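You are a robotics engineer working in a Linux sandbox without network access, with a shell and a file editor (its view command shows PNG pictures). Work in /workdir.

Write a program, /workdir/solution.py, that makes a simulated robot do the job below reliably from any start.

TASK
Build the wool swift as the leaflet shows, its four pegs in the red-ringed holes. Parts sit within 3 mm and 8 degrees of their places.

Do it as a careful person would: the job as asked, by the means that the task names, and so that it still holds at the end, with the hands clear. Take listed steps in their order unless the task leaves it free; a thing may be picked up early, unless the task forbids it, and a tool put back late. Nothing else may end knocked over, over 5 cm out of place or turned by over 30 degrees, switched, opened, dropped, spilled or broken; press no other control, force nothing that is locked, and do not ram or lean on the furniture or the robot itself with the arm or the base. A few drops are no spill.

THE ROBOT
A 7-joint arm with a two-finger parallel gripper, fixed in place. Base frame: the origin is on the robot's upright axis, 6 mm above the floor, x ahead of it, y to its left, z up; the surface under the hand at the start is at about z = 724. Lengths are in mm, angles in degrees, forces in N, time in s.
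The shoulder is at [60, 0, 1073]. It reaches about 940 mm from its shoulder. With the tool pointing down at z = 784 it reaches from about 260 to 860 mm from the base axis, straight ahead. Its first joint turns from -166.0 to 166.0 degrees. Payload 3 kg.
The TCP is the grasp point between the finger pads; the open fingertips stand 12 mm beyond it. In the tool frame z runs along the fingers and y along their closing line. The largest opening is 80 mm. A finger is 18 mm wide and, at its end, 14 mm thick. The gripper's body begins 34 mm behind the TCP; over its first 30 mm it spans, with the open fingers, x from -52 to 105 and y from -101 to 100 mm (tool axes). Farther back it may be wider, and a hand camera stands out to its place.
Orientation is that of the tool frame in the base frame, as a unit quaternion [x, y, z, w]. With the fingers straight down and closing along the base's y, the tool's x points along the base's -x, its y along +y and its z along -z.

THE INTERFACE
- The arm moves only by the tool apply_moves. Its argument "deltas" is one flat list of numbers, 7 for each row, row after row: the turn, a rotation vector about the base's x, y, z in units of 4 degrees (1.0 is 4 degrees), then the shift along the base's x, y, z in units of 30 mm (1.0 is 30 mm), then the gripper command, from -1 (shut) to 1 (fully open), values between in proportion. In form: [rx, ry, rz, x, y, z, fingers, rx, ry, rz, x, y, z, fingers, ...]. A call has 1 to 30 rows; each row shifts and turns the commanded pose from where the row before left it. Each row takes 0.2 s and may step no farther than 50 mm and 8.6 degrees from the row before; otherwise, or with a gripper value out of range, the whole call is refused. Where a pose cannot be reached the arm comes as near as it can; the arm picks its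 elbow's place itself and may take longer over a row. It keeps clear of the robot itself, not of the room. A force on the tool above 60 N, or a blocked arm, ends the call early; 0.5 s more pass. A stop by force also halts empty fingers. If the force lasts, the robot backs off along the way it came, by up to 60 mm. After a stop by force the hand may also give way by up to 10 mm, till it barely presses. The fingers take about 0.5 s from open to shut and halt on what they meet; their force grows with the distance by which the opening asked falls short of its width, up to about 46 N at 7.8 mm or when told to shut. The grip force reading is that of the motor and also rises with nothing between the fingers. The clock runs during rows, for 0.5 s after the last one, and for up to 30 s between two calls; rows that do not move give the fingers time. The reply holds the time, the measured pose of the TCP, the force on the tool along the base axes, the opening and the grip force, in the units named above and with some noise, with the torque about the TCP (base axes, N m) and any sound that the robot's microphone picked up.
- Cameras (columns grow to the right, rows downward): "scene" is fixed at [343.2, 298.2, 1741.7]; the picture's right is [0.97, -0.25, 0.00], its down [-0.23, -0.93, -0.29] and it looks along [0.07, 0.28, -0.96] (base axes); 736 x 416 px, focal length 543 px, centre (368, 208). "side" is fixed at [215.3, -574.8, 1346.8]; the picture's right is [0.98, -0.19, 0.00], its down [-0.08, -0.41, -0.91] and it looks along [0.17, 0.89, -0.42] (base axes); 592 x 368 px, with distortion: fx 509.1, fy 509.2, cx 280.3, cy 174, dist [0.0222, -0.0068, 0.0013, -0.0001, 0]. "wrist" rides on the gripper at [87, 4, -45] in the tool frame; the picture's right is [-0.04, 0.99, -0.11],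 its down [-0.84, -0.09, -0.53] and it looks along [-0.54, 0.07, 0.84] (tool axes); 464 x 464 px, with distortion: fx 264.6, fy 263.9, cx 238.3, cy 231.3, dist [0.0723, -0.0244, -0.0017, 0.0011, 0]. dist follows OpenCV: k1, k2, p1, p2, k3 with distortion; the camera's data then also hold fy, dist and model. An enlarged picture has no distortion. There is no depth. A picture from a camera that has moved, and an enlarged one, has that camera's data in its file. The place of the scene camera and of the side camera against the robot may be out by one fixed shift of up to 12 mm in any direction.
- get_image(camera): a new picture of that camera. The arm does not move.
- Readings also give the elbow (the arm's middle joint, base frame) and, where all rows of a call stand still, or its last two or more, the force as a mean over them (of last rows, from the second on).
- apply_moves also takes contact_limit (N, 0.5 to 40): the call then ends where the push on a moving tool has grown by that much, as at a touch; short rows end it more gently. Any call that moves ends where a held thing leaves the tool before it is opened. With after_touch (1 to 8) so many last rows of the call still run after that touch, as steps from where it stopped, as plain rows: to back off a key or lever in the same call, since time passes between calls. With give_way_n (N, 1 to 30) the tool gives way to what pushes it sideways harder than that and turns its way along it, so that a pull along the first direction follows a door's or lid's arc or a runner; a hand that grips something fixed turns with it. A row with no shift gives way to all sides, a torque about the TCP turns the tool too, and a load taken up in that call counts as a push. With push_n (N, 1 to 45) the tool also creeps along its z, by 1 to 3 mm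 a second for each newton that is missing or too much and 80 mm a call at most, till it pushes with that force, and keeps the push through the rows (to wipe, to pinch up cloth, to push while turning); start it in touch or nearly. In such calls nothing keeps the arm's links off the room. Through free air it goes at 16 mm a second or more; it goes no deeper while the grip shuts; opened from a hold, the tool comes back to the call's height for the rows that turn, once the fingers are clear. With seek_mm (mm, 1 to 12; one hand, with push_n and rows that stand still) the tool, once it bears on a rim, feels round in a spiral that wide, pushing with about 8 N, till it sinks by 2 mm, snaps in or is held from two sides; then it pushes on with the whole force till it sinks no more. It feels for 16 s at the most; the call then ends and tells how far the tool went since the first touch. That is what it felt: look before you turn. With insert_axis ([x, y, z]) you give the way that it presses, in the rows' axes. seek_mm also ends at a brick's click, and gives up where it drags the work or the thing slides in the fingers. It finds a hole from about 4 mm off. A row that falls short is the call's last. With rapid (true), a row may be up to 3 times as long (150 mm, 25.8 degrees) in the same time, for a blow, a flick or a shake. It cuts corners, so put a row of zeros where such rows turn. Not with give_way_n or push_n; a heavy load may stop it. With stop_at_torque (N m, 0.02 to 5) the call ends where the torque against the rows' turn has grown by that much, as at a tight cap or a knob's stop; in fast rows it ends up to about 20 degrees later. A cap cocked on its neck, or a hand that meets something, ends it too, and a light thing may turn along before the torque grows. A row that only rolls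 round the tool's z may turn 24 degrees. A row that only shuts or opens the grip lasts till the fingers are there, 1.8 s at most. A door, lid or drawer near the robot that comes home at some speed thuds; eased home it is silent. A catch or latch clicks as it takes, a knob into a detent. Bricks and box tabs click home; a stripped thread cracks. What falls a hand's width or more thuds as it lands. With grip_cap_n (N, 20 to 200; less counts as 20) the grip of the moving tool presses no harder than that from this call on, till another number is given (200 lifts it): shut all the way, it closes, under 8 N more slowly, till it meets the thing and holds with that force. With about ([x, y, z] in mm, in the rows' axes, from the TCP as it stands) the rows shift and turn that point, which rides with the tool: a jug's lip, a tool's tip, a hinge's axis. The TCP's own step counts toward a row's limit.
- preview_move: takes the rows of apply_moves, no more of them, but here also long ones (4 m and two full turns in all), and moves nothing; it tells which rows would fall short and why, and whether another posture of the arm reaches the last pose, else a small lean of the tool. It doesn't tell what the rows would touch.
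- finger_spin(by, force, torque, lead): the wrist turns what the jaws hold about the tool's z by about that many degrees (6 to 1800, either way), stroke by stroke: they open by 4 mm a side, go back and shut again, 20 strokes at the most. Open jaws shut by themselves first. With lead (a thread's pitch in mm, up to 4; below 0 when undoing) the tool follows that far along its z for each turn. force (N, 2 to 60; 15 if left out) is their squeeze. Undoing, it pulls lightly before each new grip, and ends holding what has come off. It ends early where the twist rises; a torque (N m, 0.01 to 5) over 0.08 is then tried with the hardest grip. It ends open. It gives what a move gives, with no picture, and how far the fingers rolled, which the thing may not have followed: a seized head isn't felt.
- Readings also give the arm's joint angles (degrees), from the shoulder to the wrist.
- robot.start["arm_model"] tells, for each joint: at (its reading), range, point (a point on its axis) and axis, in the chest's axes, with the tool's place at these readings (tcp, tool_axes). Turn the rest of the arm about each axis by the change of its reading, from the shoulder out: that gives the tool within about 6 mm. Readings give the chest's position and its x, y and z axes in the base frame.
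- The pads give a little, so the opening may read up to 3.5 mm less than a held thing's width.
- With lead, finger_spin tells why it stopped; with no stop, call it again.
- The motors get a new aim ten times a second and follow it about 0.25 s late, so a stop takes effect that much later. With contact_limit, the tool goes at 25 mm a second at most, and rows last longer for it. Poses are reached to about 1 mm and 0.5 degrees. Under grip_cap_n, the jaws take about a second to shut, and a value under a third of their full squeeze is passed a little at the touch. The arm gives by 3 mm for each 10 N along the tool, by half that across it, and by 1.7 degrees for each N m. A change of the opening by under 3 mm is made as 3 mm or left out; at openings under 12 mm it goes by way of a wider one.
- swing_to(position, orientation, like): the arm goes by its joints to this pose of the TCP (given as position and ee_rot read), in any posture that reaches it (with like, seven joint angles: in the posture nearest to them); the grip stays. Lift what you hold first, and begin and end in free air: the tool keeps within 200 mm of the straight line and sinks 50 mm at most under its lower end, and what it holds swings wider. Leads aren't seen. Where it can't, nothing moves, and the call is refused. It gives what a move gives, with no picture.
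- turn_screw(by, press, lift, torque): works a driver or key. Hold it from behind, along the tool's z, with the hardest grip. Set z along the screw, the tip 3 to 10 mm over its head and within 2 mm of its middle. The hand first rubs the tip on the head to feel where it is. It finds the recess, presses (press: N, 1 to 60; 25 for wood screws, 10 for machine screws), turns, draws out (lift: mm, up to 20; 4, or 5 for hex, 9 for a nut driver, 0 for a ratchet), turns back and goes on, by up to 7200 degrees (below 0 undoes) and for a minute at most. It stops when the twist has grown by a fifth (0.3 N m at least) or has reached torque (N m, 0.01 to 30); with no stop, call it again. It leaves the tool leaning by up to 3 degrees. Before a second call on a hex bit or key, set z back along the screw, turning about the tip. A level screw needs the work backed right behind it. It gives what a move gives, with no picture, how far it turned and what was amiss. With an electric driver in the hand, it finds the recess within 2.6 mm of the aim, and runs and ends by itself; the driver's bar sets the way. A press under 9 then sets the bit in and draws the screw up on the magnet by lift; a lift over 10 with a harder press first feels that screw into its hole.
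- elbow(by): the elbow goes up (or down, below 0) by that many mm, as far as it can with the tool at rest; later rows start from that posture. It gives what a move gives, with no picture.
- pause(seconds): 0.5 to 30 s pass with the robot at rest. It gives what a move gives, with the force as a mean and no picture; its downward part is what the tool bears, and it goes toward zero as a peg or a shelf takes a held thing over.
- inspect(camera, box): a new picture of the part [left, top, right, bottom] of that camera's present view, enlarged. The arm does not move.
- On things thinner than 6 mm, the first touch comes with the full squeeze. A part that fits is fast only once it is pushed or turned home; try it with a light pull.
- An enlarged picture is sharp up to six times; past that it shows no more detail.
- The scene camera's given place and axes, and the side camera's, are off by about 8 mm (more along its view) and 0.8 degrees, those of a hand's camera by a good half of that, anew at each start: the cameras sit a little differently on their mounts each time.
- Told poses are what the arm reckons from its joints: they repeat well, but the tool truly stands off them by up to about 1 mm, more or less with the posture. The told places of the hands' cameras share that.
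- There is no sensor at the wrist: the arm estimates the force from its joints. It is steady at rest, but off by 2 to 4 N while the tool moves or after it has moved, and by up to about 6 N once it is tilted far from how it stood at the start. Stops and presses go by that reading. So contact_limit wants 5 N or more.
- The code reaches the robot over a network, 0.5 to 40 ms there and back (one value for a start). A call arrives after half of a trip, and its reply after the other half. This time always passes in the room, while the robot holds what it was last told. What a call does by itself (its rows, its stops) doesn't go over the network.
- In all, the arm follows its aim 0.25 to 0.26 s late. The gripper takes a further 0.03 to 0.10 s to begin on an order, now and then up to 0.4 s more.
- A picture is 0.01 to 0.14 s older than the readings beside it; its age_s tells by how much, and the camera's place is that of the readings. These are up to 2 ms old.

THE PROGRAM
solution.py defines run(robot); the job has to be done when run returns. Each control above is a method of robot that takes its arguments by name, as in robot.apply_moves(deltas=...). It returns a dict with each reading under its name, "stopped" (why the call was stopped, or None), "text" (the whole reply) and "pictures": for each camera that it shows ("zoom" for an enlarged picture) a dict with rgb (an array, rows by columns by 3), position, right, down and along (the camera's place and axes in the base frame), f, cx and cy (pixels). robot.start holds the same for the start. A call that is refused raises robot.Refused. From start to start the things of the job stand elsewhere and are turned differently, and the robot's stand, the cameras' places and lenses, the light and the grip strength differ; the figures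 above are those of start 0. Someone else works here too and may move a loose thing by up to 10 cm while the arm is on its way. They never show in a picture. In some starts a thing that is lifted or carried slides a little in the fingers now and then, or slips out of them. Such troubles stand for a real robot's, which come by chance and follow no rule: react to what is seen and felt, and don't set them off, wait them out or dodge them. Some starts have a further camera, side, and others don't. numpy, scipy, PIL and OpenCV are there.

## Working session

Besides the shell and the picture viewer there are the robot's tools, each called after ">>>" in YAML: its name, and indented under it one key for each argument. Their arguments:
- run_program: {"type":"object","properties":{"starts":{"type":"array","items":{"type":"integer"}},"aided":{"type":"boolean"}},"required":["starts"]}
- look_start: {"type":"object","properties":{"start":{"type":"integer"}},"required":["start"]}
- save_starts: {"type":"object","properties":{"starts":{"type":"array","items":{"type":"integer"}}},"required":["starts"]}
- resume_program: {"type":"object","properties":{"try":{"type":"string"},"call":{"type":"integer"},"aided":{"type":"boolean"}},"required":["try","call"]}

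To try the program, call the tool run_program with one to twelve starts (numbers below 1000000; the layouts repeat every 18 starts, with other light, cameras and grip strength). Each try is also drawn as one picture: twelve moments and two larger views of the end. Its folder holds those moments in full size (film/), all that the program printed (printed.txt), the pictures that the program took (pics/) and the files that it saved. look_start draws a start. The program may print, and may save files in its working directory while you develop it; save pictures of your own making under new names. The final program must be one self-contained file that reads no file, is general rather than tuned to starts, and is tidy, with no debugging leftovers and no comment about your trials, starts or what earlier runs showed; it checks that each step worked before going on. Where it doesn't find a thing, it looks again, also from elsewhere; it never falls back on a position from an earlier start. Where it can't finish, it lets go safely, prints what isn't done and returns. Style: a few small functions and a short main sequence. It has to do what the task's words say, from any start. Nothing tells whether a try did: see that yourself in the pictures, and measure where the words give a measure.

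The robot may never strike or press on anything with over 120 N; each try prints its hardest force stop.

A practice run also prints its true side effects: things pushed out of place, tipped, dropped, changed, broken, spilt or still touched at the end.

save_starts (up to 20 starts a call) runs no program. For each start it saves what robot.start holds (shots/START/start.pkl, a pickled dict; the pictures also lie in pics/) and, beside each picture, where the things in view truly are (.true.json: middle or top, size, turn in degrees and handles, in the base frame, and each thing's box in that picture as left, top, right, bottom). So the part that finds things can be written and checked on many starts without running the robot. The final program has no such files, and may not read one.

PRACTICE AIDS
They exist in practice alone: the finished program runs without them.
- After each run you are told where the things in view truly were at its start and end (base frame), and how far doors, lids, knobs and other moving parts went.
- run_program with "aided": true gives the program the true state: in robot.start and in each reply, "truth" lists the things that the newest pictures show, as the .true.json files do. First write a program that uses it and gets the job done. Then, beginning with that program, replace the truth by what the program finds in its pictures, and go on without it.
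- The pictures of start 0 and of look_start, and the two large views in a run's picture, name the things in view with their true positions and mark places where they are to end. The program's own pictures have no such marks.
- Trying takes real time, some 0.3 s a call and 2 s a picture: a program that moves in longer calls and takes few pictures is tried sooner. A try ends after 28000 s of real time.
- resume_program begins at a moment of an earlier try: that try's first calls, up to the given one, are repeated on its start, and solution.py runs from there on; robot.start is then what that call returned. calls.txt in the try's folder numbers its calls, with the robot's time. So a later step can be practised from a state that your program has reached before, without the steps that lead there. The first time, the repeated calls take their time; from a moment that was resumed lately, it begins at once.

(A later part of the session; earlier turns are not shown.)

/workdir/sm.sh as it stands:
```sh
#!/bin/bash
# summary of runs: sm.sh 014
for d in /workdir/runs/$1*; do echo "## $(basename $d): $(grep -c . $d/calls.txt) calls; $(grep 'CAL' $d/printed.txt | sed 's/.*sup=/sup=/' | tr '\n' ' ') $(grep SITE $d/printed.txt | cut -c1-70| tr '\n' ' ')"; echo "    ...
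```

>>> run_program:
  starts: [4,5,7,14]

```text
start 4: the program ran to its end; ended at 438 s after 268 calls; force stops 0; side effects: none; picture: runs/014_start4/film.png
truly, at the start (base frame, mm): swift base bar middle [306.0, 540.0, 733.0], turned 109.0 degrees; swift cross bar middle [491.0, 625.0, 733.0], turned -67.0 degrees; steel spindle middle [592.0, 242.0, 760.0], turned -46.0 degrees; swift spacer disc middle [569.0, 380.0, 733.0], turned -140.0 degrees; swift arm middle [260.0, 757.0, 732.0], turned 53.0 degrees; swift arm middle [105.0, 786.0, 732.0], turned 42.0 degrees; swift peg middle [635.0, 352.0, 781.0], turned -27.0 degrees; swift peg middle [678.0, 290.0, 781.0], turned -46.0 degrees; swift peg middle [665.0, 380.0, 781.0], turned -54.0 degrees; swift peg middle [717.0, 328.0, 781.0], turned -46.0 degrees
truly, at the end (base frame, mm): swift base bar middle [306.0, 540.0, 733.0], turned 109.0 degrees; swift cross bar middle [306.0, 540.0, 733.0], turned -161.0 degrees; steel spindle middle [306.0, 541.0, 759.0], turned -12.0 degrees; swift spacer disc middle [569.0, 380.0, 733.0], turned -140.0 degrees; swift arm middle [260.0, 757.0, 732.0], turned 53.0 degrees; swift arm middle [105.0, 786.0, 732.0], turned 42.0 degrees; swift peg middle [635.0, 352.0, 781.0], turned -27.0 degrees; swift peg middle [678.0, 290.0, 781.0], turned -46.0 degrees; swift peg middle [665.0, 380.0, 781.0], turned -54.0 degrees; swift peg middle [717.0, 328.0, 781.0], turned -46.0 degrees; wool swift leaflet middle [716.0, 745.0, 854.0], turned -47.0 degrees
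4] spacer disc p=[643.61 328.5  722.7 ] yaw=0.0 tilt=0.0 sup=0.24 d=[-2.69  0.6   0.  ] [0. 0. 0.]
   fit#107 find_round_parts [250, 252, 254] spacer disc p=[687.55 303.46 722.7 ] yaw=0.0 tilt=0.0 sup=0.11 d=[1.35 0.76 0.  ] [0. 0. 0.]
      [255] t=418.4 apply  n=18 p=[604.2, 231.7, 930.0] e=[-0.2  6.9 -6.5] F=[-0.5, -0.3, -0.3] w=80.0 j=[38, 18, -16, 118, 7, 45, 54]  
      [257] t=421.0 apply  n=10 p=[606.3, 251.5, 930.2] e=[ 0.   7.3 -6.5] F=[-0.2, -1.4, -2.4] w=80.0 j=[33, 19, -8, 115, 4, 46, -3]  
      [259] t=423.5 apply  n=10 p=[589.7, 262.0, 930.7] e=[-0.2  6.6 -6.2] F=[1.7, -2.4, 0.3] w=80.0 j=[26, 17, 1, 118, 0, 45, -58]  
   fit#108 find_round_parts [256, 258, 260] spacer disc p=[592.91 241.62 722.7 ] yaw=0.0 tilt=0.0 sup=0.31 d=[0.31 0.52 0.  ] [0. 0. 0.]
   fit#109 find_round_parts [256, 258, 260] spacer disc p=[576.67 254.8  722.7 ] yaw=0.0 tilt=0.0 sup=0.19 d=[-1.23 -1.7   0.  ] [0. 0. 0.]
   fit#110 find_round_parts [256, 258, 260] spacer disc p=[616.31 273.09 722.7 ] yaw=0.0 tilt=0.0 sup=0.08 d=[1.31 0.49 0.  ] [0. 0. 0.]
   fit#111 find_round_parts [256, 258, 260] spacer disc p=[638.27 279.32 722.7 ] yaw=0.0 tilt=0.0 sup=0.11 d=[-1.23 -0.28  0.  ] [0. 0. 0.]
      [261] t=428.1 apply  n=16 p=[586.9, 374.3, 930.3] e=[ 0.4  6.7 -6.6] F=[-0.2, -2.2, -2.5] w=80.0 j=[47, 26, -13, 104, 7, 50, 54]  
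      [263] t=430.6 apply  n=10 p=[584.3, 393.8, 929.8] e=[ 0.5  6.4 -7.2] F=[-0.2, -1.6, -2.1] w=80.0 j=[38, 27, -2, 102, 1, 51, -1]  
      [265] t=433.2 apply  n=10 p=[565.1, 402.4, 930.1] e=[-0.2  7.  -7.3] F=[-0.2, -1.2, -0.4] w=80.0 j=[32, 26, 7, 104, -4, 50, -56]  
   fit#112 find_round_parts [262, 264, 266] spacer disc p=[567.63 380.51 722.7 ] yaw=0.0 tilt=0.0 sup=0.94 d=[-0.07  0.11  0.  ] [0. 0. 0.]
   fit#113 find_round_parts [262, 264, 266] spacer disc p=[633.8  342.43 722.7 ] yaw=0.0 tilt=0.0 sup=0.14 d=[1.   1.93 0.  ] [0. 0. 0.]
   fit#114 find_round_parts [262, 264, 266] spacer disc p=[602.75 358.49 722.7 ] yaw=0.0 tilt=0.0 sup=0.09 d=[ 0.05 -0.21  0.  ] [0. 0. 0.]
   fit#115 find_round_parts [262, 264, 266] spacer disc p=[649.23 327.38 722.7 ] yaw=0.0 tilt=0.0 sup=0.11 d=[1.03 1.58 0.  ] [0. 0. 0.]
      [267] t=438.3 apply  n=18 p=[567.0, 380.8, 821.5] e=[-0.6  7.  -6.8] F=[-0.4, -1.7, 0.3] w=80.0 j=[51, 36, -15, 107, 14, 39, 58]  
   fit#116 sight [268] spacer disc p=[567.74 380.52 722.78] yaw=0.0 tilt=0.0 sup=0.98 d=[0.11 0.01 0.08] [0. 0. 0.]
SETBACK there is no room to take and fit the spacer disc
END built 3 cpu 72.032734171

start 5: the program ran to its end; ended at 247 s after 156 calls; force stops 0; side effects: ys spindle is still touched; picture: runs/014_start5/film.png
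truly, at the start (base frame, mm): swift base bar middle [799.0, -63.0, 746.0], turned 46.0 degrees; swift cross bar middle [717.0, 365.0, 746.0], turned 171.0 degrees; steel spindle middle [568.0, -340.0, 773.0], turned -95.0 degrees; swift spacer disc middle [729.0, -471.0, 746.0], turned -41.0 degrees; swift arm middle [708.0, 264.0, 745.0], turned 7.0 degrees; swift arm middle [481.0, -272.0, 745.0], turned 82.0 degrees; swift peg middle [666.0, -323.0, 793.0], turned -95.0 degrees; swift peg middle [662.0, -373.0, 793.0], turned -95.0 degrees; swift peg middle [719.0, -327.0, 793.0], turned -95.0 degrees; swift peg middle [715.0, -377.0, 793.0], turned -95.0 degrees
truly, at the end (base frame, mm): swift base bar middle [684.0, 29.0, 746.0], turned -33.0 degrees; swift cross bar middle [684.0, 30.0, 746.0], turned 57.0 degrees; steel spindle middle [628.0, 33.0, 992.0], turned -65.0 degrees; swift spacer disc middle [729.0, -471.0, 746.0], turned -41.0 degrees; swift arm middle [708.0, 264.0, 745.0], turned 7.0 degrees; swift arm middle [481.0, -272.0, 745.0], turned 82.0 degrees; swift peg middle [666.0, -323.0, 793.0], turned -95.0 degrees; swift peg middle [662.0, -373.0, 793.0], turned -95.0 degrees; swift peg middle [719.0, -327.0, 793.0], turned -95.0 degrees; swift peg middle [715.0, -377.0, 793.0], turned -95.0 degrees
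4 -0.4  2.4] F=[1.2, -2.0, 3.1] w=6.1 j=[1, 33, 2, 111, -2, 37, -11]  
   fit#57 refit [142, 144] cross bar p=[684.21 -40.18 736.02] yaw=60.8 tilt=0.0 sup=0.23 d=[ 1.71 -2.9   0.02] [0.   0.01 0.54]
SETBACK the cross bar is not where it was put
== call 144: step 2 spindle
      [145] t=231.5 apply  n=12 p=[619.3, -105.3, 1035.3] e=[ 3.2 -0.7  1.8] F=[-1.3, -0.6, 1.0] w=6.1 j=[0, 6, -11, 117, 1, 58, 32]  
      [147] t=234.5 apply  n=12 p=[628.5, 32.1, 1035.0] e=[ 3.6 -0.9  1.5] F=[-1.6, 1.3, 0.3] w=6.1 j=[4, 6, -1, 117, 0, 58, -33]  
   fit#58 find_swift [146, 148] base bar p=[683.18 -28.01 736.  ] yaw=-32.2 tilt=0.0 sup=0.25 d=[-4.02 11.77  0.  ] [ 0.    0.   -2.57]
   fit#59 find_swift [146, 148] base bar p=[683.33  30.05 736.  ] yaw=-32.6 tilt=0.0 sup=0.39 d=[-0.36 -2.28  0.  ] [ 0.    0.   -0.11]
   fit#60 find_swift [146, 148] base bar p=[669.53   3.71 736.  ] yaw=57.5 tilt=0.0 sup=0.21 d=[ 5.83 -1.83  0.  ] [ 0.    0.   -0.02]
SETBACK what was built is not to be found
== call 148: step 2 spindle
      [149] t=237.8 apply  n=12 p=[619.0, -105.6, 1035.8] e=[ 3.4 -1.1  2.2] F=[0.7, -0.7, -0.9] w=6.1 j=[-1, 6, -10, 117, 1, 57, 32]  
      [151] t=240.8 apply  n=12 p=[627.8, 32.7, 1035.3] e=[ 3.4 -0.5  1.8] F=[-0.7, 0.2, 0.6] w=6.1 j=[4, 6, 0, 117, 0, 57, -33]  
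   fit#61 find_swift [150, 152] base bar p=[682.43 -26.08 736.  ] yaw=-31.4 tilt=0.0 sup=0.14 d=[-5.62 13.07  0.  ] [ 0.    0.   -1.76]
   fit#62 find_swift [150, 152] base bar p=[682.88  29.73 736.  ] yaw=-32.7 tilt=0.0 sup=0.30 d=[-0.57 -2.79  0.  ] [ 0.    0.   -0.18]
   fit#63 find_swift [150, 152] base bar p=[669.11   4.17 736.  ] yaw=57.5 tilt=0.0 sup=0.18 d=[ 2.63 -3.38  0.  ] [0.   0.   0.03]
SETBACK what was built is not to be found
== call 152: step 2 spindle
      [153] t=244.1 apply  n=12 p=[619.5, -105.8, 1035.4] e=[ 4.1 -1.3  1.9] F=[0.3, 0.9, 0.9] w=6.1 j=[-1, 6, -10, 117, 1, 57, 32]  
      [155] t=247.1 apply  n=12 p=[628.1, 32.1, 1035.1] e=[ 4.  -1.2  1.7] F=[-0.3, -1.0, -0.2] w=6.1 j=[3, 6, 0, 117, 0, 58, -33]  
   fit#64 find_swift [154, 156] base bar p=[681.17 -24.56 736.  ] yaw=-30.4 tilt=0.0 sup=0.32 d=[-7.47 13.77  0.  ] [ 0.    0.   -0.79]
   fit#65 find_swift [154, 156] base bar p=[683.1   29.66 736.  ] yaw=-32.7 tilt=0.0 sup=0.29 d=[-0.34 -2.73  0.  ] [ 0.    0.   -0.23]
   fit#66 find_swift [154, 156] base bar p=[667.31   0.95 736.  ] yaw=57.6 tilt=0.0 sup=0.16 d=[ 2.32 -1.44  0.  ] [0.   0.   0.07]
SETBACK what was built is not to be found
END built 2 cpu 52.301374191

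start 7: the program ran to its end; ended at 461 s after 335 calls; force stops 0; side effects: none; picture: runs/014_start7/film.png
truly, at the start (base frame, mm): swift base bar middle [369.0, 482.0, 742.0], turned -145.0 degrees; swift cross bar middle [526.0, 295.0, 742.0], turned 59.0 degrees; steel spindle middle [582.0, 178.0, 768.0], turned -51.0 degrees; swift spacer disc middle [595.0, 36.0, 742.0], turned -72.0 degrees; swift arm middle [303.0, 694.0, 741.0], turned 33.0 degrees; swift arm middle [181.0, 757.0, 741.0], turned 44.0 degrees; swift peg middle [642.0, 257.0, 787.0], turned -51.0 degrees; swift peg middle [673.0, 220.0, 787.0], turned -51.0 degrees; swift peg middle [682.0, 290.0, 787.0], turned -51.0 degrees; swift peg middle [713.0, 252.0, 787.0], turned -51.0 degrees
truly, at the end (base frame, mm): swift base bar middle [368.0, 482.0, 742.0], turned -146.0 degrees; swift cross bar middle [368.0, 483.0, 742.0], turned 124.0 degrees; steel spindle middle [369.0, 484.0, 767.0], turned -23.0 degrees; swift spacer disc middle [369.0, 483.0, 760.0], turned -12.0 degrees; swift arm middle [369.0, 485.0, 778.0], turned -146.0 degrees; swift arm middle [369.0, 485.0, 778.0], turned -56.0 degrees; swift peg middle [295.0, 593.0, 822.0], turned -74.0 degrees; swift peg middle [444.0, 378.0, 822.0], turned -34.0 degrees; swift peg middle [261.0, 412.0, 822.0], turned -17.0 degrees; swift peg middle [478.0, 558.0, 822.0], turned -77.0 degrees; wool swift leaflet middle [643.0, 597.0, 871.0], turned -53.0 degrees
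ontact_limit': 10} n=8 p=[443.1, 377.5, 864.9] e=[-1.5  3.3  1.5] F=[1.4, -0.3, 0.0] w=32.5 j=[24, 18, 19, 130, -11, 33, -12]  
      [318] t=443.9 apply  n=2 p=[443.1, 377.5, 864.9] e=[-1.5  3.3  1.5] F=[1.4, -0.4, 0.0] w=19.2 j=[24, 18, 19, 130, -11, 33, -12]  
      [319] t=445.9 apply {'contact_limit': 20} n=7 p=[442.8, 377.5, 895.5] e=[-1.9  3.4  2. ] F=[2.3, -1.5, -0.3] w=19.2 j=[24, 14, 21, 130, -8, 37, -14]  
   fit#106 regard_held [320] peg p=[443.33 377.18 802.33] yaw=-116.1 tilt=0.1 sup=0.90 d=[-0.07  0.97  0.01] [ 0.2  -0.01 -0.  ]
      [321] t=447.3 apply  n=4 p=[511.4, 366.6, 893.8] e=[-0.9  2.5  1.1] F=[-1.2, -0.8, -2.0] w=19.2 j=[21, 21, 18, 120, -10, 41, -19]  
      [323] t=449.2 apply  n=7 p=[394.1, 423.9, 895.4] e=[-1.   3.1  1.5] F=[2.0, -0.5, -1.2] w=18.9 j=[28, 15, 23, 129, -9, 37, -7]  
   fit#107 refit [322, 324] upper arm p=[370.5  484.8  769.35] yaw=-55.7 tilt=0.1 sup=0.96 d=[ 0.05 -0.16  0.18] [-0.06 -0.04  0.15]
      [325] t=450.7 apply  n=4 p=[443.3, 377.4, 895.0] e=[-1.4  2.9  1.3] F=[0.1, 0.5, -1.8] w=18.9 j=[23, 14, 21, 130, -8, 37, -14]  
   fit#108 regard_held [326] peg p=[443.36 377.73 801.84] yaw=-115.6 tilt=0.3 sup=0.92 d=[ 0.23 -0.3  -0.1 ] [-0.1   0.02  0.  ]
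      [327] t=451.9 apply  n=3 p=[444.3, 377.5, 883.5] e=[-0.8  2.8  1.6] F=[1.7, -0.2, 0.0] w=18.9 j=[24, 16, 20, 129, -9, 36, -14]  
      [328] t=454.6 apply {'contact_limit': 7} n=11 p=[444.4, 377.8, 864.6] e=[-0.5  3.   1.7] F=[0.9, -0.7, -0.5] w=18.9 j=[24, 19, 20, 129, -11, 34, -12]  
      [329] t=455.7 apply  n=2 p=[444.4, 377.8, 864.6] e=[-0.5  3.   1.7] F=[0.7, 0.2, -0.3] w=32.9 j=[24, 19, 19, 129, -11, 34, -12]  
      [330] t=457.6 apply  n=7 p=[444.9, 377.4, 904.6] e=[-0.4  2.5  1.6] F=[2.0, 0.3, -1.2] w=32.9 j=[23, 14, 21, 129, -8, 39, -14]  
      [331] t=458.8 apply  n=2 p=[444.9, 377.5, 904.6] e=[-0.4  2.6  1.6] F=[2.0, 0.4, -1.2] w=80.1 j=[23, 14, 21, 129, -8, 39, -14]  
      [332] t=459.9 apply  n=3 p=[512.6, 367.0, 944.3] e=[-0.2  2.9  1.6] F=[0.5, 0.1, -0.1] w=80.1 j=[20, 16, 19, 119, -7, 47, -20]  
      [334] t=461.4 apply  n=5 p=[395.3, 423.8, 944.6] e=[-0.5  2.6  1.4] F=[2.3, -1.7, 0.9] w=80.1 j=[27, 9, 25, 128, -5, 44, -8]  
   fit#109 refit [333, 335] upper arm p=[370.67 484.8  769.14] yaw=-55.7 tilt=0.0 sup=0.84 d=[ 0.1   0.14 -0.03] [-0.02 -0.02  0.01]
   fit#110 check_part [333, 335] peg p=[444.36 377.39 771.67] yaw=-115.6 tilt=0.1 sup=0.96 d=[-0.33  0.26  0.36] [-0.07  0.03  0.  ]
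      misfit 0.76
END built 10 cpu 44.58447472

start 14: the program ran to its end; ended at 503 s after 356 calls; force stops 0; side effects: none; picture: runs/014_start14/film.png
truly, at the start (base frame, mm): 
truly, at the end (base frame, mm): swift base bar middle [41.0, 561.0, 749.0], turned -40.0 degrees; swift cross bar middle [41.0, 561.0, 749.0], turned -130.0 degrees; steel spindle middle [41.0, 563.0, 777.0], turned 16.0 degrees; swift spacer disc middle [41.0, 562.0, 770.0], turned -150.0 degrees; swift arm middle [41.0, 564.0, 789.0], turned -40.0 degrees; swift arm middle [41.0, 564.0, 789.0], turned -131.0 degrees; swift peg middle [-67.0, 656.0, 837.0], turned 38.0 degrees; swift peg middle [148.0, 473.0, 837.0], turned 53.0 degrees; swift peg middle [-51.0, 457.0, 837.0], turned 38.0 degrees; swift peg middle [134.0, 672.0, 837.0], turned 97.0 degrees
=477.9 apply {'contact_limit': 20} n=6 p=[643.2, 329.4, 875.8] e=[ 3.7 -1.6  4.3] F=[0.5, -0.9, -0.6] w=20.8 j=[42, 35, -14, 99, 10, 47, -22]  
   fit#113 regard_held [339] peg p=[643.03 327.98 772.92] yaw=-135.2 tilt=0.6 sup=0.93 d=[0.33 0.66 0.32] [ 0.54 -0.04 -0.  ]
      [340] t=481.1 apply  n=7 p=[643.5, 329.4, 1015.7] e=[ 3.9 -2.2  4.1] F=[-0.7, -1.2, 1.0] w=20.8 j=[42, 25, -14, 94, 6, 63, -19]  
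      [341] t=487.4 apply  n=29 p=[-9.6, 511.6, 1016.0] e=[ 2.1 -2.3  4.3] F=[-0.1, -1.5, 1.7] w=20.8 j=[78, -2, 20, 129, 2, 53, -28]  
      [342] t=488.9 apply  n=5 p=[-9.2, 511.5, 916.0] e=[ 1.9 -2.4  3.8] F=[-0.2, -2.4, 1.4] w=20.6 j=[77, 9, 20, 133, -4, 39, -25]  
      [344] t=490.9 apply  n=7 p=[-115.2, 437.7, 917.5] e=[ 2.4 -2.4  4. ] F=[-0.2, -0.7, 0.2] w=20.6 j=[84, 2, 28, 142, 0, 36, -13]  
   fit#114 refit [343, 345] upper arm p=[ 41.81 564.4  780.12] yaw=-130.3 tilt=0.1 sup=0.98 d=[ 0.42 -0.02  0.13] [-0.14 -0.02 -0.01]
      [346] t=492.4 apply  n=4 p=[-50.6, 457.8, 916.8] e=[ 2.1 -2.3  3.6] F=[-0.2, -1.5, 0.3] w=20.6 j=[79, 2, 24, 142, 0, 36, -21]  
   fit#115 regard_held [347] peg p=[-50.43 456.78 813.97] yaw=-55.3 tilt=0.1 sup=0.94 d=[-0.03  0.26 -0.04] [ 0.22 -0.03 -0.  ]
      [348] t=493.6 apply  n=3 p=[-50.9, 457.8, 904.8] e=[ 1.5 -2.2  3.4] F=[0.4, -2.2, 1.5] w=20.6 j=[79, 3, 24, 143, -1, 34, -20]  
      [349] t=496.3 apply {'contact_limit': 7} n=11 p=[-50.8, 457.8, 885.3] e=[ 1.2 -2.2  3.9] F=[0.0, -0.1, 1.9] w=20.6 j=[79, 6, 24, 143, -4, 31, -19]  
      [350] t=497.4 apply  n=2 p=[-50.8, 457.8, 885.3] e=[ 1.2 -2.2  3.9] F=[-0.2, -0.1, 2.0] w=34.7 j=[79, 6, 24, 143, -4, 31, -19]  
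      [351] t=499.3 apply  n=7 p=[-51.1, 457.4, 925.6] e=[ 1.5 -2.7  4.1] F=[0.4, -1.6, 0.0] w=34.7 j=[78, 0, 25, 142, 1, 37, -22]  
      [352] t=500.6 apply  n=2 p=[-51.1, 457.4, 925.5] e=[ 1.5 -2.7  4. ] F=[0.2, -1.7, 0.1] w=80.0 j=[78, 0, 25, 142, 1, 37, -22]  
      [353] t=501.7 apply  n=3 p=[-9.4, 510.8, 965.1] e=[ 1.4 -2.5  4.1] F=[0.9, -2.2, 1.6] w=80.0 j=[75, 3, 23, 132, -1, 45, -27]  
      [355] t=503.2 apply  n=5 p=[-116.2, 436.6, 966.1] e=[ 1.3 -2.5  3.7] F=[-0.2, -0.8, 1.8] w=80.0 j=[81, -5, 31, 141, 5, 43, -16]  
   fit#116 refit [354, 356] upper arm p=[ 42.03 564.51 780.02] yaw=-130.7 tilt=0.1 sup=0.98 d=[-0.23  0.1   0.03] [-0.01  0.06 -0.37]
   fit#117 check_part [354, 356] peg p=[-50.29 457.85 782.3 ] yaw=-55.6 tilt=0.4 sup=0.95 d=[-0.53  0.16  0.12] [0.26 0.3  0.  ]
SETBACK the peg does not sit in its place
END built 9 cpu 36.137668467
```

```bash
cd /workdir && ls && wc -l src/*.py dev.py && ./sm.sh 014 2>&1 | head -150
```

```text
__pycache__
base.py
build.sh
dbg.py
dev.py
mont.py
pics
runs
sh.py
shots
sm.sh
sol.py
solution.py
src
start0
t1.py
t10.py
t2.py
t3.py
t4.py
t5.py
t6.py
t7.py
t8.py
t9.py
vf.py
  396 src/a_vision.py
  110 src/b_hand.py
   96 src/c_find.py
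  250 src/d_bench.py
  107 src/e_plan.py
  189 src/f_work.py
   88 dev.py
 1236 total
## 014_start14: 356 calls; sup=0.96 size 1.0097 fix [ -1.38  -0.14 -10.82   0.27  -0.81   0.12]  SITE [ 40.1 559.9 739.6] 140.0 4.298758707354708 23.097259044647217 
   misfit: 1.12 0.34 0.25 2.02 0.79 0.64 0.54 0.53 0.7 
   1 SETBACK the cross bar is not where it was put
   1 SETBACK what was built is not to be found
   3 SETBACK the lower arm is not where it was put
   1 SETBACK the peg does not sit in its place
   1 END built 9 cpu 36.137668467
## 014_start4: 268 calls; sup=0.94 size 0.9857 fix [-0.07 -1.22  6.37  0.4  -0.17 -0.6 ]  SITE [305.35 540.4  722.47] 109.37730537571736 108.2574258682896 50.08 
   misfit: 0.96 0.16 
   6 SETBACK there is no room to take and fit the spacer disc
   1 END built 3 cpu 72.032734171
## 014_start5: 156 calls; sup=0.95 size 0.9663 fix [ 1.4   1.52  9.65  0.1  -0.15 -0.23]  SITE [680.  -39.8 736. ] 150.0 130.68500560543964 54.64285373687744 
   misfit: 1.25 0.33 
   2 SETBACK the spindle cannot be made out in the fingers
   1 SETBACK the cross bar is not where it was put
   3 SETBACK what was built is not to be found
   1 END built 2 cpu 52.301374191
## 014_start7: 335 calls; sup=0.94 size 0.93 fix [-3.52  0.18  5.83  0.08  0.06  0.25]  SITE [368.8  482.48 731.97] 34.3774736407386 3.290149810584913 39.5182 
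   misfit: 0.72 0.95 1.31 0.96 1.76 0.39 0.59 0.55 0.76 
   1 SETBACK the lower arm is not where it was put
   1 SETBACK the upper arm did not go in
   1 SETBACK the peg does not sit in its place
   1 END built 10 cpu 44.58447472
```

```bash
cd /workdir && cat src/a_vision.py src/b_hand.py
```

```text
"""Builds the wool swift: base bar, cross bar, spindle, spacer disc, two arms and four pegs.

The parts are found with the wrist camera by fitting their shapes to the edges in its pictures.
Lengths are in mm and angles in degrees; shapes are nominal and share one measured size factor.
"""
from collections import Counter
from dataclasses import dataclass, field, replace
from functools import cached_property, lru_cache
from itertools import product

import cv2
import numpy as np
from scipy import ndimage
from scipy.spatial import cKDTree
from scipy.spatial.transform import Rotation

X, Y, Z = np.eye(3)
DOWN = np.diag([-1.0, 1.0, -1.0])
CORNERS = np.array(list(product((False, True), repeat=3)))
COLOUR_AXES = np.array([[1 / 3, 1 / 3, 1 / 3], [-2.5, 2.5, 0], [0, 1, -1]])
CLEAR_EDGE = 0.05


class Setback(Exception):
    """A step did not work out; it may be tried again."""


# ---------------------------------------------------------------- geometry

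def turn(vector):
    """Rotation matrix of a rotation vector in degrees."""
    return Rotation.from_rotvec(np.array(vector, float), degrees=True).as_matrix()


def rotvec(matrix):
    return Rotation.from_matrix(matrix).as_rotvec(degrees=True)


def heading(vector):
    return np.degrees(np.arctan2(vector[..., 1], vector[..., 0]))


def bearing(angle):
    return np.stack([np.cos(np.radians(angle)), np.sin(np.radians(angle)), 0 * angle], -1)


def wrap(angle, period=360):
    return (angle + period / 2) % period - period / 2


def unit(vectors):
    return vectors / (np.linalg.norm(vectors, axis=-1, keepdims=True) + 1e-9)


def apart(a, b):
    """Level distance between points."""
    return np.linalg.norm((np.asarray(a) - b)[..., :2], axis=-1)


@dataclass(frozen=True)
class Pose:
    p: np.ndarray
    R: np.ndarray

    def __call__(self, points):
        return np.asarray(points, float) @ self.R.T + self.p

    def __matmul__(self, other):
        return Pose(self(other.p), self.R @ other.R)

    def inv(self):
        return Pose(-self.p @ self.R, self.R.T)

    def moved(self, shift):
        return Pose(self.p + shift, self.R)

    def lifted_to(self, z):
        return self.moved((z - self.p[2]) * Z)

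    def stepped(self, step):
        """Shifted by step[:3] and turned by step[3:6], both in its own axes."""
        return self @ Pose(np.asarray(step[:3], float), turn(step[3:6]))

    @property
    def yaw(self):
        return heading(self.R[:, 0])

    @property
    def tilt(self):
        return np.degrees(np.arccos(np.clip(abs(self.R[2, 2]), 0, 1)))


def level(point, yaw=0.0):
    return Pose(np.array(point, float), turn(yaw * Z))


def downward(point, yaw):
    """A tool pose with the fingers down and the camera looking towards `yaw`."""
    return Pose(np.array(point, float), turn(yaw * Z) @ DOWN)


# ---------------------------------------------------------------- the parts

def circle(radius, z=0.0, x=0.0):
    return radius * bearing(np.arange(0.0, 360, 10)) + [x, 0, z]


def cuboid(low, high):
    """Points along the edges of a box that run along x."""
    xs = np.linspace(low[0], high[0], 2 + int((high[0] - low[0]) / 10))
    return np.array([[x, y, z] for x in xs for y in (low[1], high[1]) for z in (low[2], high[2])])


def turned(*profile):
    """A convex solid of revolution from (radius, height) pairs."""
    return np.vstack([circle(radius, z) for radius, z in profile])


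@dataclass(frozen=True, eq=False)
class Shape:
    """Convex solids and upward hole rims (x, z, radius); the origin is the middle of the underside."""
    name: str
    solids: tuple
    rims: tuple = ()

    points = cached_property(lambda self: np.vstack(self.solids))
    boxes = cached_property(lambda self: np.array([[solid.min(0), solid.max(0)] for solid in self.solids]))
    length = property(lambda self: np.ptp(self.points[:, 0]))
    width = property(lambda self: np.ptp(self.points[:, 1]))
    height = property(lambda self: np.ptp(self.points[:, 2]))


def lath(name, length, width, height, notch_up, peg_holes=()):
    x, y, gap = length / 2, width / 2, width / 2 + 0.7
    low, high = (0, height / 2) if notch_up else (height / 2, height)
    solids = (cuboid((-x, -y, 0), (-gap, y, height)), cuboid((-gap, -y, low), (gap, y, high)),
              cuboid((gap, -y, 0), (x, y, height)))
    return Shape(name, solids, ((0, high, 4.5), *((side * at, height, 6.05) for at in peg_holes for side in (-1, 1))))


PEG_HOLES = (100, 140, 180)
BASE_BAR = lath("base bar", 290, 44, 20, True)
CROSS_BAR = lath("cross bar", 290, 44, 20, False)
LOWER_ARM = lath("lower arm", 400, 34, 18, True, PEG_HOLES)
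UPPER_ARM = lath("upper arm", 400, 34, 18, False, PEG_HOLES)
SPINDLE = Shape("spindle", (turned((2.7, 0), (4, 1.3), (4, 66.7), (2.7, 68)),))
DISC = Shape("spacer disc", (turned((20.5, 0), (22, 1.5), (22, 18.5), (20.5, 20)),), ((0, 18.5, 4.5),))
PEG = Shape("peg", (turned((4.3, 0), (5.6, 1.5), (5.6, 16)), turned((8, 16), (8, 94)),
                    turned((8, 94), (11, 98), (11, 104), (7, 109))))
TENON = 16
ARMS, BARS = (LOWER_ARM, UPPER_ARM), (BASE_BAR, CROSS_BAR)
LATHS = ARMS + BARS
PARTS = (BASE_BAR, CROSS_BAR, SPINDLE, DISC, LOWER_ARM, UPPER_ARM, PEG, PEG, PEG, PEG)


@dataclass(frozen=True, eq=False)
class Thing:
    """A shape at a pose. Below the height `sunk` it is hidden; `support` tells how well it fitted."""
    shape: Shape
    pose: Pose
    size: float
    sunk: float = -1.0
    support: float = 0.0
    tag: object = field(default_factory=object)

    def points(self, local=None):
        return self.pose((self.shape.points if local is None else np.asarray(local, float)) * self.size)

    def corners(self):
        """The eight corners of each solid's box."""
        return self.points(np.where(CORNERS, self.shape.boxes[:, 1:], self.shape.boxes[:, :1]))

    def hides(self, eye, points):
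        """Which points lie inside or behind this thing, seen from the eye."""
        eye, points = self.pose.inv()(eye), self.pose.inv()(points)
        hidden = np.zeros(points.shape[:-1], bool)
        for box in self.shape.boxes * self.size + [[-1], [1]]:
            reach = (box - eye) / (points - eye + 1e-9)[..., None, :]
            enter, leave = reach.min(-2).max(-1), reach.max(-2).min(-1)
            hidden |= (enter < np.minimum(leave, 1)) & (enter > 0)
        return hidden

    @property
    def top(self):
        return self.points(self.shape.height * Z)

    def at(self, pose):
        return replace(self, pose=pose)

    def stepped(self, step):
        return replace(self, pose=self.pose.stepped(step), size=self.size + step[6])


# ---------------------------------------------------------------- pictures

def sample(image, pixels, border=cv2.BORDER_REPLICATE):
    pixels = np.clip(pixels, -9999, 9999).astype(np.float32)
    return cv2.remap(image, pixels[..., 0], pixels[..., 1], cv2.INTER_LINEAR, borderMode=border)


class View:
    """A picture without distortion; `fix` corrects the camera's told pose, `screens` are things in the way."""

    def __init__(self, picture, fix, screens=()):
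        axes = np.column_stack([picture[key] for key in ("right", "down", "along")])
        self.told = Pose(np.array(picture["position"], float), Rotation.from_matrix(axes).as_matrix())
        self.f, self.centre = picture["f"], np.array([picture["cx"], picture["cy"]]) - 0.5
        self.fix, self.screens, self.rgb = fix, screens, picture["rgb"]
        self.extent = np.array(self.rgb.shape[1::-1])
        self.light = cv2.GaussianBlur((self.rgb.astype(np.float32) + 12) ** 2, (0, 0), 0.8)
        smooth = cv2.GaussianBlur(self.rgb.astype(np.float32), (0, 0), 1.0) + 6
        self.green = np.log(smooth[..., 1] / smooth[..., 0])

    @property
    def pose(self):
        return self.told.stepped(self.fix)

    def project(self, points, pose=None):
        local = (pose or self.pose).inv()(points)
        depth = np.maximum(local[..., 2], 1e-3)
        return local[..., :2] / depth[..., None] * self.f + self.centre, depth

    def shows(self, pixels, border=3):
        return ((pixels > border) & (pixels < self.extent - 1 - border)).all(-1)

    def outline(self, points):
        """Indices, pixels and depths of the corners of a convex solid's outline."""
        pixels, depth = self.project(points)
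        ahead = np.flatnonzero((depth > 6) & self.shows(pixels, -4000))
        if len(ahead) < 3:
            return None
        corners = ahead[cv2.convexHull(pixels[ahead].astype(np.float32), returnPoints=False)[:, 0]]
        return corners, pixels[corners], depth[corners]

    def sees(self, points, border=3, own=None):
        """Which points lie in the picture and behind no screen but the one with their own tag."""
        seen, eye = self.shows(self.project(points)[0], border), self.pose.p
        for screen in self.screens:
            if screen.tag is not own:
                seen[seen] = ~screen.hides(eye, points[seen])
        return seen


# ---------------------------------------------------------------- fitting shapes to edges

def covered(hull, pixels):
    sides = np.roll(hull, -1, 0) - hull
    offset = pixels[:, None] - hull
    return (sides[:, 0] * offset[..., 1] - sides[:, 1] * offset[..., 0] >= 0).all(1)


def along_outline(local, pixels, depth, spacing):
    """Evenly spaced model points along a closed outline, with their outward normals in the picture."""
    sides = np.roll(pixels, -1, 0) - pixels
    length = np.linalg.norm(sides, axis=1) + 1e-6
    ends = np.cumsum(length)
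    marks = np.arange(spacing / 2, ends[-1], spacing)
    i = np.searchsorted(ends, marks)
    j = (i + 1) % len(pixels)
    part = 1 - (ends[i] - marks) / length[i]
    part = part * depth[i] / (part * depth[i] + (1 - part) * depth[j])
    return local[i] + part[:, None] * (local[j] - local[i]), unit(sides[i, ::-1] * [1, -1])


def model_edges(view, thing):
    """Model points on the visible outline and hole rims, their normals, and which lie on rims."""
    solids = thing.shape.solids
    pieces = [*solids, *(circle(radius, z, x) for x, z, radius in thing.shape.rims)]
    hulls = [view.outline(thing.points(piece)) for piece in pieces]
    found = [np.zeros((0, 6))]
    for k, (piece, hull) in enumerate(zip(pieces, hulls)):
        if hull is not None:
            is_rim = k >= len(solids)
            local, normal = along_outline(piece[hull[0]], hull[1], hull[2], 2.5 if is_rim else 5)
            outside = view.project(thing.points(local))[0] + 2.5 * normal
            keep = local[:, 2] > thing.sunk
            for other in [] if is_rim else filter(None, hulls[:k] + hulls[k + 1:len(solids)]):
                keep &= ~covered(other[1], outside)
            found.append(np.c_[local, normal, np.full(len(local), is_rim)][keep])
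    found = np.vstack(found)
    found = found[view.sees(thing.points(found[:, :3]), 7, thing.tag)]
    return found[:, :3], found[:, 3:5], found[:, 5] > 0


def edge_strength(view, pixels, normal, is_rim, offsets):
    """Colour gradient across each model point at the given pixel offsets; a rim has to be dark inside."""
    line = pixels[:, None] + offsets[None, :, None] * normal[:, None]
    sideways = (normal[:, ::-1] * [1, -1] * np.where(is_rim, 0.8, 2.0)[:, None])[:, None]
    light = sum(sample(view.light, line + k * sideways) for k in (-1, 0, 1))
    around = ndimage.uniform_filter1d(light.mean(2), 21, axis=1, mode="nearest")
    slope = np.gradient(light @ COLOUR_AXES.T, offsets, axis=1) / around[..., None]
    return np.where(is_rim[:, None], np.maximum(slope[..., 0], 0), np.linalg.norm(slope, axis=2)) * view.shows(line)


def measure_one(view, thing, reach):
    local, normal, is_rim = model_edges(view, thing)
    offsets = np.arange(-reach, reach + 0.1, 0.5)
    if not len(local):
        return np.zeros((0, len(offsets))), np.zeros((0, 13)), is_rim
    points, camera, steps = thing.points(local), view.pose, 1e-3 * np.eye(7)
    pixels = view.project(points, camera)[0]
    shifted = [view.project(thing.stepped(step).points(local), camera)[0] for step in steps]
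    shifted += [view.project(points, camera.stepped(step))[0] for step in steps[:6]]
    jacobian = np.column_stack([((other - pixels) * normal).sum(1) * 1e3 for other in shifted])
    return edge_strength(view, pixels, normal, is_rim, offsets), jacobian, is_rim


def measure(views, thing, reach):
    """Per model point: edge strengths within `reach` pixels, and how pose, size and camera move the point."""
    return [np.concatenate(column) for column in zip(*(measure_one(view, thing, reach) for view in views))]


def nearest_edges(strength):
    """Offset in pixels of the strongest edge in each row, and how far it can be trusted."""
    rows, peak = np.arange(len(strength)), strength.argmax(1)
    i = np.clip(peak, 1, strength.shape[1] - 2)
    before, top, after = (strength[rows, i + k] for k in (-1, 0, 1))
    finer = np.clip(0.5 * (before - after) / np.minimum(before - 2 * top + after, -1e-9), -1, 1)
    return (i + finer - (strength.shape[1] - 1) / 2) / 2, (peak == i) * top ** 2 / (top ** 2 + CLEAR_EDGE ** 2)


def solve(jacobian, offset, trust, spread, taken):
    """Robust least-squares step; `taken` is the way already gone from a guess with the given spread."""
    scaled, step = jacobian * spread, np.zeros(len(spread))
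    pull = taken / np.where(spread > 0, spread, 1)
    for tolerance in (3.0, 2.0, 1.2, 1.0):
        weighted = 0.15 * scaled.T * trust / (1 + ((offset - scaled @ step) / tolerance) ** 2) ** 2
        step = np.linalg.solve(weighted @ scaled + np.eye(len(spread)), weighted @ offset - pull)
    return step * spread


def search(views, thing, spread):
    """The step, within about twice the spread, that lays the most model points on edges."""
    jacobian = measure(views, thing, 1)[1][:, :7]
    if not len(jacobian):
        return np.zeros(7)
    reach = int(np.clip(2.2 * np.percentile(np.linalg.norm(jacobian * spread, axis=1), 90), 4, 150))
    strength, jacobian, _ = measure(views, thing, reach)
    some = slice(None, None, 1 + len(strength) // 500)
    strength, scaled = strength[some] / (strength[some] + 2 * CLEAR_EDGE), (jacobian[some, :7] * spread).T
    random, best = np.random.default_rng(0), np.zeros(7)
    for width in (1.0, 0.5, 0.25, 0.12, 0.06, 0.06):
        blurred = ndimage.gaussian_filter1d(ndimage.maximum_filter1d(strength, 1 + int(reach * width / 4)), 2)
        steps = random.normal(size=(1500, 7)) * width
        steps[1000:] = np.eye(7)[random.choice(np.flatnonzero(spread), 500)] * random.normal(size=(500, 1))
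        tries = np.vstack([best, np.clip(best + steps, -2.2, 2.2)]) * (spread > 0)
        index = np.clip(np.rint(2 * (tries @ scaled + reach)).astype(int), 0, 4 * reach)
        score = blurred[np.arange(len(blurred)), index].mean(1) - 0.002 * (tries ** 2).sum(1)
        best = tries[score.argmax()]
    return best * spread


def refine(views, thing, spread, taken):
    """Pulls a thing onto the nearest edges; with 13 spreads the camera's correction is adjusted too."""
    count = len(spread)
    for reach in (5, 3, 2.5):
        strength, jacobian, is_rim = measure(views, thing, reach)
        if len(strength) < 12:
            return replace(thing, support=0.0)
        offset, trust = nearest_edges(strength)
        step = solve(jacobian[:, :count], offset, trust, spread, taken)
        thing, taken = thing.stepped(step), taken + step
        views[0].fix[:count - 7] += step[7:]
    hit = trust * (np.abs(offset - jacobian[:, :count] @ step) < 1.5)
    shares = [hit[kind].mean() for kind in (is_rim, ~is_rim) if kind.sum() > 5]
    return replace(thing, support=float(np.mean([*shares, min(shares), min(shares)])))


def fit(views, thing, spread):
    """Fits three shifts and three turns in the thing's own axes; the support is the share of edges found."""
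    spread = np.array([*spread, 0.0])
    step = search(views, thing, spread)
    return refine(views, thing.stepped(step), spread, step)


def best_fit(views, things, spread):
    return max((fit(views, thing, spread) for thing in things), key=lambda thing: thing.support)


def calibrate(views, thing):
    """Finds the camera's correction, and the size of a thing at a known height, from several views of it."""
    spread = np.array([20, 20, 0, 0, 0, 5, 0.05, 6, 6, 6, 1, 1, 1])
    for doubt in (1.0, 0.5, 0.25):
        rows, offsets = [], []
        for view in views:
            alone = fit([view], thing, doubt * np.array([8, 8, 8, 0, 0, 2]))
            change = thing.pose.inv() @ alone.pose
            rows.append(measure([view], thing, 1)[1] * alone.support ** 3)
            offsets.append(rows[-1][:, :6] @ np.r_[change.p, rotvec(change.R)])
        scaled = np.vstack(rows) * spread
        step = spread * np.linalg.solve(scaled.T @ scaled + 30 * np.eye(13), scaled.T @ np.concatenate(offsets))
        thing = thing.stepped(step)
        views[0].fix += step[7:]
    for _ in range(2):
        thing = refine(views, thing, spread, np.zeros(13))
    return thing


# ---------------------------------------------------------------- the hand

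BODY = (cuboid((-52, -101, -64), (105, 101, -34)), cuboid((-70, -105, -250), (125, 105, -64)))
PALM = (cuboid((-35, -101, -100), (33, 101, -33)),)


@lru_cache(maxsize=None)
def gripper(opening, whole=True):
    """The fingers, which thicken away from their tips, with the whole body or only the palm behind them."""
    finger = [cuboid((-half, opening / 2, z0), (half, opening / 2 + thick, z1))
              for half, thick, z0, z1 in ((9.5, 15, -8, 12), (11, 27, -34, -8))]
    return Shape("gripper", (*finger, *(solid * [1, -1, 1] for solid in finger), *(BODY if whole else PALM)))


class Hand:
    """The arm, its gripper and its camera. `held` is the held thing, in the tool frame; `aim` the commanded pose."""

    def __init__(self, robot):
        self.robot, self.fix, self.opening, self.held = robot, np.zeros(6), 80.0, None
        self.note(robot.start)
        self.aim = self.pose
        self.lens = View(robot.start["pictures"]["wrist"], np.zeros(6))
        self.mount = self.pose.inv() @ self.lens.told
        self.shoulder = np.add(robot.start["chest position"], robot.start["arm_model"]["point"][0])

    def note(self, reply):
        self.pose = Pose(np.array(reply["position"], float), Rotation.from_quat(reply["ee_rot"]).as_matrix())
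        self.width, self.force, self.stopped = reply["width"], np.array(reply["force"]), reply["stopped"]

    def bulk(self, pose, whole=True):
        """The gripper and what it holds, with the tool at this pose."""
        held = [self.held.at(pose @ self.held.pose)] if self.held else []
        return [Thing(gripper(round(self.width), whole), pose, 1.0), *held]

    def azimuth(self, point):
        return heading(point - self.shoulder)

    def twist(self, pose):
        """The tool's turn against the arm's plane, counted through the wrist's range, and its lean."""
        x, y, z, w = Rotation.from_matrix(pose.R @ DOWN).as_quat()
        yaw = 2 * np.degrees(np.arctan2(z, w))
        return wrap(yaw - self.azimuth(pose.p) - 45) + 45, rotvec(pose.R @ DOWN @ turn(-yaw * Z))

    def slack(self, pose):
        """How far a pose lies inside what the arm reaches with ease: outwards, inwards and in the wrist's turn."""
        flange = pose(-207 * Z) - self.shoulder
        out = np.hypot(flange[0], flange[1])
        return np.array([706 - np.hypot(out - 88, flange[2]), out - 250, 154 - abs(self.twist(pose)[0] - 45)])

    def path(self, start, goal, step):
        """Poses along a straight line to the goal, turning the way that the wrist can go."""
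        (twist0, lean0), (twist1, lean1) = self.twist(start), self.twist(goal)
        yaw0 = twist0 + self.azimuth(start.p)
        spin = twist1 - twist0 + wrap(self.azimuth(goal.p) - self.azimuth(start.p))
        count = 1 + int(max(np.linalg.norm(goal.p - start.p) / step, (abs(spin) + np.linalg.norm(lean1 - lean0)) / 7.5))
        return [Pose(start.p + t * (goal.p - start.p), turn(lean0 + t * (lean1 - lean0)) @ turn((yaw0 + t * spin) * Z) @ DOWN)
                for t in np.linspace(0, 1, count + 1)]

    def send(self, rows, **options):
        deltas = [float(value) for row in rows for value in (*row, self.opening / 40 - 1)]
        self.note(self.robot.apply_moves(deltas=deltas, **options))
        if np.any(rows) or self.stopped:
            self.aim = self.pose
        if self.held and self.width < 3:
            name, self.held = self.held.shape.name, None
            raise Setback(f"the {name} slipped out of the fingers")

    def push(self, goal, step, **options):
        """Goes straight to the goal, or as far as the call gets."""
        poses = self.path(self.aim, goal, step)
        rows = [np.r_[rotvec(b.R @ a.R.T) / 4, (b.p - a.p) / 30] for a, b in zip(poses, poses[1:])] + [np.zeros(6)]
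        for first in range(0, len(rows), 30):
            self.send(rows[first:first + 30], **options)
            if self.stopped:
                return
        if self.is_at(goal, 3):
            miss = goal.inv() @ self.pose
            self.aim = goal.stepped(0.35 * np.r_[miss.p, rotvec(miss.R)])

    def is_at(self, goal, within):
        return np.linalg.norm(goal.p - self.pose.p) < within and np.linalg.norm(rotvec(goal.R @ self.pose.R.T)) < within

    def move(self, goal, step=40, **options):
        if not self.is_at(goal, 0.3):
            self.push(goal, step, **options)
        if not self.is_at(goal, 4):
            raise Setback(f"the arm did not get to {goal.p.round()} ({self.stopped})")

    def grip(self, opening):
        if opening != self.opening:
            self.opening = float(opening)
            self.send([np.zeros(6)] * 2)

    def box_round(self, points, margin):
        """The square of the camera's picture that shows these points."""
        pixels, depth = self.lens.project(points, (self.pose @ self.mount).stepped(self.fix))
        pixels = np.clip(pixels, 0, self.lens.extent)
        pad = margin * self.lens.f / max(depth.mean(), 30)
        half = np.clip(np.ptp(pixels, axis=0).max() / 2 + pad, min(self.lens.extent) / 10, min(self.lens.extent) / 2)
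        middle = np.clip((pixels.min(0) + pixels.max(0)) / 2, half, self.lens.extent - half)
        return [*(middle - half), *(middle + half)]

    def look(self, points=None, margin=15, screens=()):
        """A picture, enlarged on the points. The fingers, the held thing and the screens count as in the way."""
        box = [0, 0, *self.lens.extent] if points is None else self.box_round(np.atleast_2d(points), margin)
        view = View(self.robot.inspect(camera="wrist", box=[float(side) for side in box])["pictures"]["zoom"], self.fix)
        view.screens = [*self.bulk(view.told @ self.mount.inv(), whole=False), *screens]
        return view
```

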